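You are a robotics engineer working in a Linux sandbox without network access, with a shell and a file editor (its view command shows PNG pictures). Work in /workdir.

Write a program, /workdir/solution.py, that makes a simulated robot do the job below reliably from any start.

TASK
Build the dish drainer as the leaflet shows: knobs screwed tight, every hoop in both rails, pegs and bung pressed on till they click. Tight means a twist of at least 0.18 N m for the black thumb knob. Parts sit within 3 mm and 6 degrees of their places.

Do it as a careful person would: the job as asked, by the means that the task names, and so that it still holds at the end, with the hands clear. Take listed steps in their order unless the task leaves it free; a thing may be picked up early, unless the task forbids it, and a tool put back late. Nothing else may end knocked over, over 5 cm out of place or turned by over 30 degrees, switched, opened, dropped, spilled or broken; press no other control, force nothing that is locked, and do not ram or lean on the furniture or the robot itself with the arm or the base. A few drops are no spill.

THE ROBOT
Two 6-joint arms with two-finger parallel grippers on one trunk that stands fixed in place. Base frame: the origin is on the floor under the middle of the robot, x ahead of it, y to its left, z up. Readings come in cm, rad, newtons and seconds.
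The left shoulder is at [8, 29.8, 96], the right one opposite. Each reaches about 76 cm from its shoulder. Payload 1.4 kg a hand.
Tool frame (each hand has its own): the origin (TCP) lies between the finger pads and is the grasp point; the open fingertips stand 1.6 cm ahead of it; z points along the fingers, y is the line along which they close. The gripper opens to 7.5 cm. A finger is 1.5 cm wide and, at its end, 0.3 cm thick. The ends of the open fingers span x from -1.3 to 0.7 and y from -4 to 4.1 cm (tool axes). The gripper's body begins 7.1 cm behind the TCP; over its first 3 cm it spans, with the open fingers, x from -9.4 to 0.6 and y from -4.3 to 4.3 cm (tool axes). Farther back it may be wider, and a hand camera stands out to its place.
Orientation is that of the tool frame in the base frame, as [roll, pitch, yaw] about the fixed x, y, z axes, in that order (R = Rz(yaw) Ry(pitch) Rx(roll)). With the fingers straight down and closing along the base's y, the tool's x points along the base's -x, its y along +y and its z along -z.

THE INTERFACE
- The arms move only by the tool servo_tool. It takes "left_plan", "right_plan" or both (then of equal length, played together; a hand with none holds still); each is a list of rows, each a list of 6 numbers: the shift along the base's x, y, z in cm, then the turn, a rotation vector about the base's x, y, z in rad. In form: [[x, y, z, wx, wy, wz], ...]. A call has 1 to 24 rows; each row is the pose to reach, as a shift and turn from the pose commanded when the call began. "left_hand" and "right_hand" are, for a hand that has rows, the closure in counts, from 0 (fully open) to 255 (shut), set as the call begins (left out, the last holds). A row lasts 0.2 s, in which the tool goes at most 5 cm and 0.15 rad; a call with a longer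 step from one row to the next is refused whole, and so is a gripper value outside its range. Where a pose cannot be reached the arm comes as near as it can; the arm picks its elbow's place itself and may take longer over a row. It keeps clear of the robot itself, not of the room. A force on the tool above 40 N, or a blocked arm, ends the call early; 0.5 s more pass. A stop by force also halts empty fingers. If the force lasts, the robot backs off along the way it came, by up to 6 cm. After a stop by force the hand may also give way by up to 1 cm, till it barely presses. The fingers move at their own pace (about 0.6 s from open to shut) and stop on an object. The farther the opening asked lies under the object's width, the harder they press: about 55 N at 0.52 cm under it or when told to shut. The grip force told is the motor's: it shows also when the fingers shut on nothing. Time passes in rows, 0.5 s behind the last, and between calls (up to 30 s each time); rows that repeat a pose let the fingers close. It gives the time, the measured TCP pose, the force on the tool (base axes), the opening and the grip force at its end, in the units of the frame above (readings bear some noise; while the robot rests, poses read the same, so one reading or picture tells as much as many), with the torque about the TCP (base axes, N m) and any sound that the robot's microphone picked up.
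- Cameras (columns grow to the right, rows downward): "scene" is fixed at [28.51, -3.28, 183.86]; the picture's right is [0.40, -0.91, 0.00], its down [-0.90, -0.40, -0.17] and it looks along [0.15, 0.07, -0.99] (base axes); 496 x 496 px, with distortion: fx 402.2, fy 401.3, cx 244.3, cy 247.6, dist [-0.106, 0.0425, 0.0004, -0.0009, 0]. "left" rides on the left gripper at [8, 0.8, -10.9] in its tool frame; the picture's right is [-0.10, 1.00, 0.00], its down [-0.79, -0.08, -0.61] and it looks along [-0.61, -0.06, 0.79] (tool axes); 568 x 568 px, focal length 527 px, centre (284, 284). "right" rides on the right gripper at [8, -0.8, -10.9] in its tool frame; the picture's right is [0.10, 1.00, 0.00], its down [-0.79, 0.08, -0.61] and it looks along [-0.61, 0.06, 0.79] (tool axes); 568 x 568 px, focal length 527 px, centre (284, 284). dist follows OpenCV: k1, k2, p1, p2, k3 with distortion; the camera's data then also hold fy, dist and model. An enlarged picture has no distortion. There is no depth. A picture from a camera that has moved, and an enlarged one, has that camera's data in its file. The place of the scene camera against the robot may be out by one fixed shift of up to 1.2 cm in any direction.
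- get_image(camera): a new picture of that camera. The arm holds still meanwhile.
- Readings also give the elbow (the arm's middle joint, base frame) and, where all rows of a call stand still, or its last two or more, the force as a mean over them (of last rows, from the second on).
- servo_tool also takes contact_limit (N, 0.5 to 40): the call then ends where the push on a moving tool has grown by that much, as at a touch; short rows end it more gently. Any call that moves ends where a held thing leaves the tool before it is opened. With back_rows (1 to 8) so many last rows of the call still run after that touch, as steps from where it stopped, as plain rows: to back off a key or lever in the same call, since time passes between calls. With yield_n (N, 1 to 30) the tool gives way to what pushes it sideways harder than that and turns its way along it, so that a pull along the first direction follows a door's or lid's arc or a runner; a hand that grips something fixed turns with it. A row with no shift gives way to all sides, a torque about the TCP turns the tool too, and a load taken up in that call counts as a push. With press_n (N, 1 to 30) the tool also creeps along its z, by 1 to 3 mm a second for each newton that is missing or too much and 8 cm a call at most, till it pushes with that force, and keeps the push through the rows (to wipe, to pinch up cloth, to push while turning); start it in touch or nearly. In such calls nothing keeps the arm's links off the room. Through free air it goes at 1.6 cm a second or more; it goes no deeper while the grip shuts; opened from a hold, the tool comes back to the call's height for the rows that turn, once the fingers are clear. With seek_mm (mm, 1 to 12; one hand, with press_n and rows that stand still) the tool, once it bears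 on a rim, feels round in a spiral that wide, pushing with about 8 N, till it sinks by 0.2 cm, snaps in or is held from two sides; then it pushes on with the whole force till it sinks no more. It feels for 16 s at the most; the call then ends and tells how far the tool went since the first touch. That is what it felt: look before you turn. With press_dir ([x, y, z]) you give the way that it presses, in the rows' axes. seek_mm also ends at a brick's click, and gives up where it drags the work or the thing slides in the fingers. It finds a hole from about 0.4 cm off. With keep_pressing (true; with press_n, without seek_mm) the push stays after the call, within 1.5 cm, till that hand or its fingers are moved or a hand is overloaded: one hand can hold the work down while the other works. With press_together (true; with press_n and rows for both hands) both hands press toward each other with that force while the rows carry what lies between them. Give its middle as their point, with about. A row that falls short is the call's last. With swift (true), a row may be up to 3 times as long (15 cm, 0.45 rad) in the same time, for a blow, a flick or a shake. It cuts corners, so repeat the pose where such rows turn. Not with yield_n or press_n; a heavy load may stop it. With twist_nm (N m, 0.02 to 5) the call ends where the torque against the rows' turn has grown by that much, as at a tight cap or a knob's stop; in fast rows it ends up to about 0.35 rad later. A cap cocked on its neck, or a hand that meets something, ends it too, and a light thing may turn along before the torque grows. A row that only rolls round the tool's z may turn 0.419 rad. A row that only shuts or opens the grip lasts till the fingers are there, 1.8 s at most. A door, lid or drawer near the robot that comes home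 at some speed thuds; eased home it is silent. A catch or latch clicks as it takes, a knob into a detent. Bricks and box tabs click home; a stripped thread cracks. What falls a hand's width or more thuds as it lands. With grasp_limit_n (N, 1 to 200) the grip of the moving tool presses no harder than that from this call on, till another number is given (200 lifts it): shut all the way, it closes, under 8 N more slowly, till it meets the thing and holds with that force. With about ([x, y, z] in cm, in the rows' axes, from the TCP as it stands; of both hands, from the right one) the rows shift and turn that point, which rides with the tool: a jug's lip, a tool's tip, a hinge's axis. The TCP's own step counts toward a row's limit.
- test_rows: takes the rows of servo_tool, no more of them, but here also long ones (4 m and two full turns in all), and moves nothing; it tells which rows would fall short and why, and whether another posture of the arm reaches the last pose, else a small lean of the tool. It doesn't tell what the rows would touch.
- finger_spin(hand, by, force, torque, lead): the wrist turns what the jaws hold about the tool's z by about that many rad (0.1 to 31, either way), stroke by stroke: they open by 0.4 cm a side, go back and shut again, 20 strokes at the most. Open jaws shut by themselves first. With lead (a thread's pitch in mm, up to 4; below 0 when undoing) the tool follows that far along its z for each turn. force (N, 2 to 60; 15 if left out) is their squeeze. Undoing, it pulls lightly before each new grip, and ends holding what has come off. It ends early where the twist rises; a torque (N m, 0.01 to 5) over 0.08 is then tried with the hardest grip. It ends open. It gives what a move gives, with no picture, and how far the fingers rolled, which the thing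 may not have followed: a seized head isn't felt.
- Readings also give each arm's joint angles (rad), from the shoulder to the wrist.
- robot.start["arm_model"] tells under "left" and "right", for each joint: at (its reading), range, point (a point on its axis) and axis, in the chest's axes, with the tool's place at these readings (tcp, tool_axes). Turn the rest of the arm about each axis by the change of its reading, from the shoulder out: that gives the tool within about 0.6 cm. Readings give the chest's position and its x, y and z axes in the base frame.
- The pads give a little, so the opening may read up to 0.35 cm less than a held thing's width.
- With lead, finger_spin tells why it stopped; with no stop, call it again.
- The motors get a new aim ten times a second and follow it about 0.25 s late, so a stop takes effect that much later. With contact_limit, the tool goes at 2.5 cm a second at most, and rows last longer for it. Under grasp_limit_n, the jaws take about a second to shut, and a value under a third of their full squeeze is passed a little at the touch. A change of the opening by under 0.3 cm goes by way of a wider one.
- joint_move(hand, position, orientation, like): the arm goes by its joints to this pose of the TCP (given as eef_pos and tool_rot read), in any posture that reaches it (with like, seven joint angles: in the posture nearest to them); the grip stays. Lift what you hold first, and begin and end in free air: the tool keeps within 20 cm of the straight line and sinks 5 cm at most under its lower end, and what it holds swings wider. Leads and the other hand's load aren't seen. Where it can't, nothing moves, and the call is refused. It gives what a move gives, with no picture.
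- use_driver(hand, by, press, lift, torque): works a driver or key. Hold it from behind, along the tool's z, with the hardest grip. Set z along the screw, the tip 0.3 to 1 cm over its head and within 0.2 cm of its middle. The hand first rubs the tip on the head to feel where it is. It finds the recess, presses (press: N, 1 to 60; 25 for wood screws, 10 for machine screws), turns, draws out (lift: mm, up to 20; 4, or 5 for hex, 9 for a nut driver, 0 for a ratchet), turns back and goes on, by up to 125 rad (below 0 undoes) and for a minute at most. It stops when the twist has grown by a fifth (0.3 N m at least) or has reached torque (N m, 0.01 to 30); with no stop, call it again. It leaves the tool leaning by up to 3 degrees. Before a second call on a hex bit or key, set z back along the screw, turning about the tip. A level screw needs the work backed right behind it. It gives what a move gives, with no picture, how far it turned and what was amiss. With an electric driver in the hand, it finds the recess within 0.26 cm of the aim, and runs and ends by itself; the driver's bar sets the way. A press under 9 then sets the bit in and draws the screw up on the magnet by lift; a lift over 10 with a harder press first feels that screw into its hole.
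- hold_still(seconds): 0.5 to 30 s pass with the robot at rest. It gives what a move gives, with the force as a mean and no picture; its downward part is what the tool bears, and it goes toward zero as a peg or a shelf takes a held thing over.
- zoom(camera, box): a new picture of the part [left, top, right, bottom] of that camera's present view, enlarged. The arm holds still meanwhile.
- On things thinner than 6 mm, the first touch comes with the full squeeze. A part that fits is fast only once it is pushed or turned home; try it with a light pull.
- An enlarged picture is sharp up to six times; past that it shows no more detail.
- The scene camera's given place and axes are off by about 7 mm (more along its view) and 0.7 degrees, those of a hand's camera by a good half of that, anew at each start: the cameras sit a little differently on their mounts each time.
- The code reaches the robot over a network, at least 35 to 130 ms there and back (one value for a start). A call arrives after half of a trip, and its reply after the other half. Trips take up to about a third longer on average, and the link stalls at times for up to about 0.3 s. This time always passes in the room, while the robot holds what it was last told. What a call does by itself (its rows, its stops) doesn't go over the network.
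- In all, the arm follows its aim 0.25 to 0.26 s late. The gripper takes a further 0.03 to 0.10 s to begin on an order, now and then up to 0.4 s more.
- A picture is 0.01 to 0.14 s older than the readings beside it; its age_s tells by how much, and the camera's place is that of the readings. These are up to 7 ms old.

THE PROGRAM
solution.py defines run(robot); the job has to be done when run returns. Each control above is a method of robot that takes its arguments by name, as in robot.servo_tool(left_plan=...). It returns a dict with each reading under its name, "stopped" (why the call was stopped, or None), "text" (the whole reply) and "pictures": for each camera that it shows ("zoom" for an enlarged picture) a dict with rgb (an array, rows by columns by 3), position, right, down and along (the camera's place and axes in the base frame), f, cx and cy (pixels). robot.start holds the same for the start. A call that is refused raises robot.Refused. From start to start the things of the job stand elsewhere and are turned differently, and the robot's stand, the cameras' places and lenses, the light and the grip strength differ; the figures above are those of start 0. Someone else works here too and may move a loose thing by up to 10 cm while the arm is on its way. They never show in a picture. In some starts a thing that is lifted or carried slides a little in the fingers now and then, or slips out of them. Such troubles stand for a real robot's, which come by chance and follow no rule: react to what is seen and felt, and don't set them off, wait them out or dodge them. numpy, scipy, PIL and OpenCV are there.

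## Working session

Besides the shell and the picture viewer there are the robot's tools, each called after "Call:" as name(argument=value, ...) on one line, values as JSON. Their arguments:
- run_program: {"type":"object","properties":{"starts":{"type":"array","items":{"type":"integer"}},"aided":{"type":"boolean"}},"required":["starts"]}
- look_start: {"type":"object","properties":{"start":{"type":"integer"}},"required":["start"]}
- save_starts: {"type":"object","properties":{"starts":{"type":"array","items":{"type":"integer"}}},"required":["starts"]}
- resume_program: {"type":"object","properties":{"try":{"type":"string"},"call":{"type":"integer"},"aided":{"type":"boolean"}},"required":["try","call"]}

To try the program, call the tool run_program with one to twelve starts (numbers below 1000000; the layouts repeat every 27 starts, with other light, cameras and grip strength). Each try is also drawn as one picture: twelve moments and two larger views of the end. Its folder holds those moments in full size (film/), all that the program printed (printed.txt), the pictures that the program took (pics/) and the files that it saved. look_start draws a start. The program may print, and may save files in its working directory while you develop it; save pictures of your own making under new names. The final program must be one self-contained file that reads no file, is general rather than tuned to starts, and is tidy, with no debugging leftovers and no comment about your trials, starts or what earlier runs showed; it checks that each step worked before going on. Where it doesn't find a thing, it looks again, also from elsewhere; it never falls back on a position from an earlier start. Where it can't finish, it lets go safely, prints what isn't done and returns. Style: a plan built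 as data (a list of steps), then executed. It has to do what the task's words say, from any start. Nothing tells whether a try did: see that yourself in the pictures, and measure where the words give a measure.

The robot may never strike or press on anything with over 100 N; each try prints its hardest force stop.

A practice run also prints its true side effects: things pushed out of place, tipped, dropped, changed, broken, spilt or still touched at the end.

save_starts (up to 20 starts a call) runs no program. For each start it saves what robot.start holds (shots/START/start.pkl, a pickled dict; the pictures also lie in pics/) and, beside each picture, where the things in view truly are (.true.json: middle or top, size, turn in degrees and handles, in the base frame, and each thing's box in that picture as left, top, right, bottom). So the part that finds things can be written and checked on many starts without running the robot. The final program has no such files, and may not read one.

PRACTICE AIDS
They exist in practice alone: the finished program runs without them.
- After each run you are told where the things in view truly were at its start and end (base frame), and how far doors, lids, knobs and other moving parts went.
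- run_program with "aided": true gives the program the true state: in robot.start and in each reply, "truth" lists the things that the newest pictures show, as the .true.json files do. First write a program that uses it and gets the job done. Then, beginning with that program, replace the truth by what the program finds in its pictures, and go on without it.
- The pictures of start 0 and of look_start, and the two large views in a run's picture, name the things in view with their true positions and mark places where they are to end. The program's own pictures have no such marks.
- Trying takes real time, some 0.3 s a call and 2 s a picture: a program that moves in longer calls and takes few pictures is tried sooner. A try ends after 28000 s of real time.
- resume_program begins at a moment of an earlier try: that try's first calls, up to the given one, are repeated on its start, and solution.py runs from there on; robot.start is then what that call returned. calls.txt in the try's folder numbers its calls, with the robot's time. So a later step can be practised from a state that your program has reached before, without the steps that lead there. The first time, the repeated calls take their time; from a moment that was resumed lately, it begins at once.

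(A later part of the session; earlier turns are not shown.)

```bash
cd /workdir && ls && ls runs | tail -30 && wc -l src/*.py
```

```text
build.py
dev
exp
pics
runs
shots
solution.py
src
start0
tmp
029_start65
029_start67
029_start69
029_start70
031_start55
032_start55
033_start108
033_start109
033_start56
033_start57
033_start70
033_start86
033_start88
033_start89
033_start91
033_start92
033_start94
033_start96
034_start111
034_start112
034_start114
034_start117
034_start120
034_start122
034_start123
034_start124
034_start56
034_start86
034_start88
034_start89
   157 src/a_geometry.py
   282 src/b_vision.py
   242 src/c_parts.py
   245 src/d_arm.py
   468 src/e_bench.py
   524 src/f_handling.py
   394 src/g_building.py
  2312 total
```

```bash
cd /workdir && cat src/a_geometry.py src/b_vision.py
```

```text
"""Builds the dish drainer of the leaflet with two arms and their hand cameras.

Lengths are in cm and poses are 4 x 4 matrices. The arms first calibrate
themselves on the drainer's base; from then on every part is measured by fitting
its outline to a picture, before it is gripped, in the hand and in its place.
"""
import contextlib
import copy
import itertools
import math
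from collections import namedtuple
from functools import cached_property, lru_cache

import cv2
import numpy as np
from scipy.ndimage import maximum_filter1d
from scipy.optimize import least_squares, linear_sum_assignment
from scipy.spatial import ConvexHull
from scipy.spatial.transform import Rotation

# ---------------------------------------------------------------- geometry

X, Y, Z = np.eye(3)
DEG = np.pi / 180
norm, inv = np.linalg.norm, np.linalg.inv


def rot(vector):
    return cv2.Rodrigues(np.asarray(vector, float))[0]


def rotvec(matrix):
    return cv2.Rodrigues(np.ascontiguousarray(matrix[:3, :3]))[0].ravel()


def pose(position=(0, 0, 0), rotation=np.eye(3)):
    result = np.eye(4)
    result[:3, :3], result[:3, 3] = rotation, position
    return result


def turn(vector, about=(0, 0, 0)):
    """The motion that turns by a rotation vector about a point."""
    rotation = rot(vector)
    return pose(about - rotation @ about, rotation)


def raised(T, height):
    return pose(Z * height) @ T


def backed(tool, distance):
    """The tool moved as straight up as it can go without moving along the closing line."""
    return pose(distance * unit(Z - tool[2, 1] * tool[:3, 1])) @ tool


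def apply(T, points):
    return np.asarray(points, float) @ T[:3, :3].T + T[:3, 3]


def unit(vector):
    return vector / (norm(vector, axis=-1, keepdims=True) + 1e-12)


def angle(a, b):
    return np.arccos(np.clip(unit(a) @ unit(b), -1, 1))


def swing(a, b):
    """The shortest rotation vector that takes direction a to direction b."""
    axis = np.cross(a, b)
    if norm(axis) < 1e-9:
        axis = np.cross(a, X if abs(a[0]) < 0.9 else Y)
    return unit(axis) * angle(a, b)


def change(start, end):
    """Shift and turn, in the outer axes, from one pose to another."""
    return np.r_[end[:3, 3] - start[:3, 3], rotvec(end[:3, :3] @ start[:3, :3].T)]


def changed(T, step):
    return pose(T[:3, 3] + step[:3], rot(step[3:]) @ T[:3, :3])


def between(start, end, shift=4.0, twist=0.14):
    """Evenly spaced poses after start, up to end."""
    step = change(start, end)
    count = int(max(norm(step[:3]) / shift, norm(step[3:]) / twist)) + 1
    return [changed(start, step * k / count) for k in range(1, count + 1)]


def downward(yaw=0.0, pitch=0.0, roll=0.0):
    """Tool axes with the fingers down; pitch leans the tips away from the camera."""
    return rot(Z * yaw * DEG) @ rot(X * roll * DEG) @ rot(Y * (180 - pitch) * DEG)


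def circle(radius, z, x=0.0, y=0.0, count=48):
    a = np.arange(count) * 2 * np.pi / count
    return np.c_[x + radius * np.cos(a), y + radius * np.sin(a), np.full(count, z)]


def grid(middle, half_x, half_y, step):
    xs, ys = (np.arange(-half, half + step / 2, step) for half in (half_x, half_y))
    return middle + np.stack(np.meshgrid(xs, ys, 0, indexing="ij"), -1).reshape(-1, 3)


class Solid:
    """A convex body: the hull of some points, with a coarser hull for quick tests."""

    def __init__(self, points, coarse=None):
        self.points = np.array(points, float)
        hull = ConvexHull(self.points if coarse is None else coarse)
        self.faces = np.unique(hull.equations.round(4), axis=0)
        self.middle = (self.points.min(0) + self.points.max(0)) / 2
        self.half = np.ptp(self.points, axis=0) / 2
        self.radius = norm(self.points - self.middle, axis=1).max()
        self.triangles = hull.points[hull.simplices]

    def distance(self, points):
        """How far points lie outside (negative inside); never too large."""
        return (self.faces[:, :3] @ points.T + self.faces[:, 3:]).max(0)

    def beyond(self, low, high):
        """Whether a face parts the body from the box between two corners."""
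        normals = self.faces[:, :3]
        return (np.minimum(normals * low, normals * high).sum(1) + self.faces[:, 3]).max() > 0

    def crossed(self, eye, points, margin, reach):
        """Which lines of sight meet the body within reach times their length."""
        rate = (points - eye) @ self.faces[:, :3].T + 1e-12
        at = (margin - self.faces[:, :3] @ eye - self.faces[:, 3]) / rate
        enter = np.where(rate < 0, at, 0).max(1)
        leave = np.where(rate > 0, at, np.inf).min(1)
        return np.maximum(enter, 0) < np.minimum(leave, reach)

    def skin(self, spacing):
        """Points spread over the surface."""
        found = [self.triangles.reshape(-1, 3)]
        for corners in self.triangles:
            n = int(norm(corners - np.roll(corners, 1, 0), axis=1).max() / spacing) + 1
            shares = [(i, j, n - i - j) for i in range(n + 1) for j in range(n + 1 - i)]
            found.append(np.array(shares) @ corners / n)
        found = np.vstack(found)
        return found[np.unique(np.floor(found / spacing), axis=0, return_index=True)[1]]


def lathe(profile, x=0.0, y=0.0):
    """A round body from (radius, height) pairs."""
    return Solid(*(np.vstack([circle(r, z, x, y, n) for r, z in profile]) for n in (48, 16)))


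def block(xs, ys, zs):
    along = np.linspace(*ys, int(abs(ys[1] - ys[0]) / 4) + 2)
    return Solid(list(itertools.product(xs, along, zs)))


# ---------------------------------------------------------------- pictures

Fit = namedtuple("Fit", "pose information support count")


def camera_of(picture):
    axes = np.array([picture[name] for name in ("right", "down", "along")]).T
    return pose(picture["position"], Rotation.from_matrix(axes).as_matrix())


class View:
    """A picture with the pose of its camera and the robot's own bodies in it."""

    def __init__(self, picture, camera, hidden_by=(), balance=1.0):
        self.raw, self.balance = picture["rgb"], balance
        self.f = picture["f"]
        self.centre = np.array([picture["cx"], picture["cy"]]) - 0.5
        self.size = np.array(self.raw.shape[1::-1])
        self.camera = camera
        self.hidden_by = list(hidden_by)
        self.cues = {}

    @cached_property
    def rgb(self):
        return cv2.GaussianBlur((self.raw * self.balance).astype(np.float32), (0, 0), 0.7)

    @property
    def eye(self):
        return self.camera[:3, 3]

    def depth(self, points):
        return (points - self.eye) @ self.camera[:3, 2]

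    def project(self, points):
        local = (points - self.eye) @ self.camera[:3, :3]
        return local[..., :2] / np.maximum(local[..., 2:], 0.1) * self.f + self.centre

    def ray(self, pixels):
        flat = (np.asarray(pixels) - self.centre) / self.f
        return flat @ self.camera[:3, :2].T + self.camera[:3, 2]

    def at_height(self, pixels, z):
        ray = self.ray(pixels)
        return self.eye + ray * (z - self.eye[2]) / np.minimum(ray[..., 2:], -1e-3)

    def shows(self, points, border=3):
        pixels = self.project(points)
        return ((pixels > border) & (pixels < self.size - 1 - border)).all(-1)

    def cue(self, name):
        """A picture in which the named material is brighter than its surroundings."""
        if name not in self.cues:
            r, g, b = cv2.split(np.log(self.rgb + 12))
            self.cues[name] = {
                "any": lambda: cv2.merge([r, g, b]),
                "light": lambda: (2 * r + g + b) / 4,
                "dark": lambda: -np.maximum(r, b),
                "wood": lambda: 0.8 * r - 0.6 * b,
                "teal": lambda: g - r - np.maximum(b - g, 0),
                "red": lambda: (r - g) / 2,
                "blue": lambda: (b - r) / 2,
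                "grey": lambda: -abs(r - b) / 2,
            }[name]()
        return self.cues[name]

    def colours(self, points):
        u, v = np.clip(self.project(points).round().astype(int), 0, self.size - 1).T
        return self.rgb[v, u]

    def whitening(self, points):
        """The gains that take the colour cast out of points that are known to be white."""
        seen = self.shows(points) & ~hidden(self.eye, points, self.hidden_by)
        white = np.median(self.colours(points[seen]), axis=0) if seen.any() else np.ones(3)
        return white.mean() / white

    def has_colour(self, name, points):
        """Whether the picture has the colour of the named material at each point."""
        r, g, b = np.log(self.colours(points) + 12).T
        usual = np.log(np.median(self.rgb[:self.size[1] * 2 // 3:8, ::8].max(2)) + 12)
        return self.shows(points, 0) & {
            "wood": (r - b > 0.35) & (r - g < 0.55),
            "teal": (g - r > 0.35) & (b - g < 0.14),
            "red": r - g > 0.65,
            "black": (np.maximum(r, b) < usual - 0.3) & (abs(r - b) < 0.4),
            "steel": abs(r - b) < 0.35,
            None: True,
        }[name]

    def edge_maps(self, cue, reach):
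        """For twelve directions, at half size: whether the cue falls that way within reach."""
        if (cue, reach) not in self.cues:
            image = cv2.GaussianBlur(self.cue(cue), (0, 0), 0.5 + reach / 12)
            du, dv = (cv2.Sobel(image, -1, *order).reshape(*image.shape[:2], -1) / -4
                      for order in ((1, 0), (0, 1)))
            maps = np.zeros((12, *(self.size[::-1] + 1) // 2), np.uint8)
            for k, (c, s, _) in enumerate(circle(1, 0, count=12).tolist()):
                fall, aside = du * c + dv * s, abs(du * s - dv * c).max(2)
                fall = np.maximum((abs(fall) if cue == "any" else fall).max(2) - 1.5 * aside, 0)
                weight = (255 * fall ** 2 / (fall ** 2 + 0.07 ** 2)).astype(np.uint8)
                weight = cv2.dilate(weight, np.ones((2 * reach + 1,) * 2, np.uint8))
                maps[k, 1:-1, 1:-1] = cv2.blur(weight, (reach | 1,) * 2)[::2, ::2][1:-1, 1:-1]
            self.cues[cue, reach] = maps
        return self.cues[cue, reach]

    def unbounded(self):
        """The same camera with no border to its picture and nothing in its way."""
        wide = copy.copy(self)
        wide.centre, wide.size, wide.hidden_by = self.centre + 3000, self.size + 6000, []
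        return wide

    def box_round(self, points, least=0):
        """The square part of the picture that shows the points."""
        pixels = self.project(np.asarray(points))
        side = min(max(np.ptp(pixels, axis=0).max(), least, self.size[0] / 6), self.size.min())
        corner = np.clip((pixels.min(0) + pixels.max(0) - side) / 2, 0, self.size - side).astype(int)
        return [*corner.tolist(), *(corner + int(side)).tolist()]

    def sample(self, image, pixels):
        pixels = pixels.astype(np.float32)
        return cv2.remap(image, pixels[..., 0], pixels[..., 1], cv2.INTER_LINEAR,
                         borderMode=cv2.BORDER_REPLICATE)

    def edges_near(self, cue, pixels, normals, span, keep=4):
        """Offsets along each normal, and weights, of the edges where the cue falls."""
        line = pixels[:, None] + normals[:, None] * np.arange(-span - 2, span + 3)[:, None]
        side = normals[:, None, ::-1] * [1.2, -1.2]
        colour, value = (sum(self.sample(image, line + side * k) for k in (-1, 0, 1)) / 3
                         for image in (self.rgb, self.cue(cue)))
        slope = norm(colour[:, :-2] - colour[:, 2:], axis=2)
        left, mid, right = slope[:, :-2], slope[:, 1:-1], slope[:, 2:]
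        offset = 0.5 * (left - right) / np.minimum(left - 2 * mid + right, -1e-6)
        offset = np.clip(offset, -1, 1) + np.arange(-span, span + 1)
        fall = value[:, 1:-3] - value[:, 3:-1]
        fall = norm(fall, axis=2) / 1.5 if cue == "any" else np.maximum(fall, 0)
        fall = fall * ((mid >= left) & (mid > right))
        weight = fall ** 2 / (fall ** 2 + 0.06 ** 2)
        weight *= fall / (maximum_filter1d(fall, 9, axis=1) + 1e-6)
        best = np.argsort(-weight, axis=1)[:, :keep]
        return np.take_along_axis(offset, best, 1), np.take_along_axis(weight, best, 1)


def hidden(eye, points, bodies, reach=1.0):
    """Which points are covered by bodies, given as (solid, pose, margin)."""
    covered = np.zeros(len(points), bool)
    sight = unit(points - eye)
    for solid, T, margin in bodies:
        to_middle = apply(T, solid.middle) - eye
        off_line = to_middle @ to_middle - (sight @ to_middle) ** 2
        near = (off_line < (solid.radius + margin + 0.1) ** 2) & ~covered
        if near.any():
            back = inv(T)
            covered[near] = solid.crossed(apply(back, eye), apply(back, points[near]),
                                          margin, reach)
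    return covered


def outline(view, points):
    """Samples of the outline of a convex set of points: places and outward normals."""
    points = points[view.depth(points) > 1.5]
    nothing = np.zeros((0, 3)), np.zeros((0, 2))
    if len(points) < 3:
        return nothing
    pixels = view.project(points)
    if (pixels.max(0) < 0).any() or (pixels.min(0) > view.size).any():
        return nothing
    first = cv2.convexHull(pixels.astype(np.float32), returnPoints=False).ravel()
    second = np.roll(first, -1)
    sides = pixels[second] - pixels[first]
    ends = np.r_[0, np.cumsum(norm(sides, axis=1))]
    count = int(2.5 * np.sqrt(ends[-1]) + ends[-1] / 30) + 1
    at = (np.arange(count) + 0.5) * ends[-1] / count
    k = np.searchsorted(ends, at) - 1
    share = (at - ends[k]) / (ends[k + 1] - ends[k])
    a, b = points[first[k]], points[second[k]]
    share = share * view.depth(a) / (share * view.depth(a) + (1 - share) * view.depth(b))
    places = a + (b - a) * share[:, None]
    keep = view.shows(places)
    return places[keep], unit(sides[k][keep, ::-1] * [1, -1])


def edge_evidence(shape, T, frame, spread, views, bodies):
    """For each edge sample: pixels per unit of motion in frame, and the edges near it."""
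    gains, offsets, weights = [np.zeros((0, 6))], [np.zeros((0, 4))], [np.zeros((0, 4))]
    for view in views:
        places, normals, cues = shape.visible_edges(T, view, bodies)
        pixels = view.project(places)
        slope = -(normals * (pixels - view.centre)).sum(1)
        push = np.c_[normals * view.f, slope] / view.depth(places)[:, None]
        push = push @ view.camera[:3, :3].T @ frame[:3, :3]
        gain = np.c_[push, np.cross(apply(inv(frame), places), push)]
        for cue in np.unique(cues):
            mine = cues == cue
            span = int(min(6 + 3 * np.median(norm(gain[mine] * spread, axis=1)), 110))
            offset, weight = view.edges_near(cue, pixels[mine], normals[mine], span)
            gains.append(gain[mine])
            offsets.append(offset)
            weights.append(weight)
    return np.vstack(gains), np.vstack(offsets), np.vstack(weights)


def settle_on_edges(gains, offsets, weights, starts, widths, mean):
    """Pulls each start (in units of the prior) onto the edges; returns the best one."""
    x = starts
    outer = (gains[:, :, None] * gains[:, None]).reshape(-1, 36)
    for width in widths:
        miss = offsets - (x @ gains.T)[..., None]
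        match = weights * np.exp(-0.5 * (miss / width) ** 2)
        share = match / (match.sum(2, keepdims=True) + 0.2) / (2.5 * width) ** 2
        information = (share.sum(2) @ outer).reshape(-1, 6, 6)
        pull = (share * offsets).sum(2) @ gains + mean
        x = np.linalg.solve(information + np.eye(6), pull[..., None])[..., 0]
    best = np.argmax(match.max(2).sum(1) - ((x - mean) ** 2).sum(1))
    return x[best], information[best], match[best].max(1).mean()


def fit(shape, guess, views, spread, bodies=(), frame=None):
    """Moves a shape from a guess onto the edges in the views.

    spread says how far the guess may be off, along and about the axes of frame
    (by default the world's axes at the shape's origin). The support of the result
    is the share of the expected edges that the pictures confirm.
    """
    frame = pose(guess[:3, 3]) if frame is None else frame
    spread = np.array(spread, float) * [1, 1, 1, DEG, DEG, DEG]
    total, T = np.zeros(6), guess
    for scale in (1.0, 0.15, 0.0, 0.0):
        gains, offsets, weights = edge_evidence(shape, T, frame, spread * scale, views, bodies)
        if len(gains) < 12:
            return Fit(guess, np.zeros((6, 6)), 0.0, len(gains))
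        gains = gains * spread
        starts = np.zeros((1, 6))
        if scale:
            starts = np.r_[starts, np.random.default_rng(0).normal(0, 1.2 * scale, (47, 6))]
        widest = max(2.0, 0.5 * scale * np.median(norm(gains, axis=1)))
        widths = np.r_[np.geomspace(widest, 1.0, 9), 1.0]
        x, information, support = settle_on_edges(gains, offsets, weights, starts, widths, -total)
        total += x
        step = x * spread
        T = frame @ pose(step[:3], rot(step[3:])) @ inv(frame) @ T
        frame = frame @ pose(step[:3])
    return Fit(T, information / np.outer(spread, spread), support, len(gains))


def search(shape, view, stances, places, slack, keep=4):
    """The poses, of all stances at all places, whose edges the view confirms best.

    A stance is a pose that is shifted by a place; edges may be off by slack.
    """
    middle = places[norm(places - places.mean(0), axis=1).argmin()]
    reach = int(np.clip(round(slack * view.f / view.depth(middle)), 1, 24))
    bare = view.unbounded()
    shifts = ((places - middle) @ view.camera[:3, :3]).astype(np.float32)
    found = []
    for stance in stances:
        points, normals, cues = shape.visible_edges(pose(middle) @ stance, bare, [])
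        if len(points) < 12:
            continue
        points = ((points - view.eye) @ view.camera[:3, :3]).astype(np.float32)
        ways = np.round(np.arctan2(normals[:, 1], normals[:, 0]) * 6 / np.pi).astype(int) % 12
        tried = np.arange(len(places))
        for count, survivors in ((24, 80), (200, 12)):
            chosen = np.zeros(len(points), bool)
            chosen[np.linspace(0, len(points) - 1, count).astype(int)] = True
            scores = np.zeros(len(tried))
            for cue in np.unique(cues[chosen]):
                mine = chosen & (cues == cue)
                local = points[mine] + shifts[tried, None]
                pixels = local[..., :2] / np.maximum(local[..., 2:], 1) * view.f + view.centre
                u, v = np.moveaxis((np.clip(pixels + 1, 0, view.size - 1) / 2).astype(int), -1, 0)
                scores += view.edge_maps(cue, reach)[ways[mine], v, u].sum(1) / (255 * chosen.sum())
            best = np.argsort(-scores)[:survivors]
            tried, scores = tried[best], scores[best]
        found += [(score, k, stance) for score, k in zip(scores, tried)]
    poses = []
    for _, k, stance in sorted(found, key=lambda entry: -entry[0])[:300]:
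        T = pose(places[k]) @ stance
        steps = (change(T, other) for other in poses)
        if len(poses) < keep and all(norm(s[:3]) > 4 * slack or norm(s[3:]) > 0.7 for s in steps):
            poses.append(T)
    return poses
```

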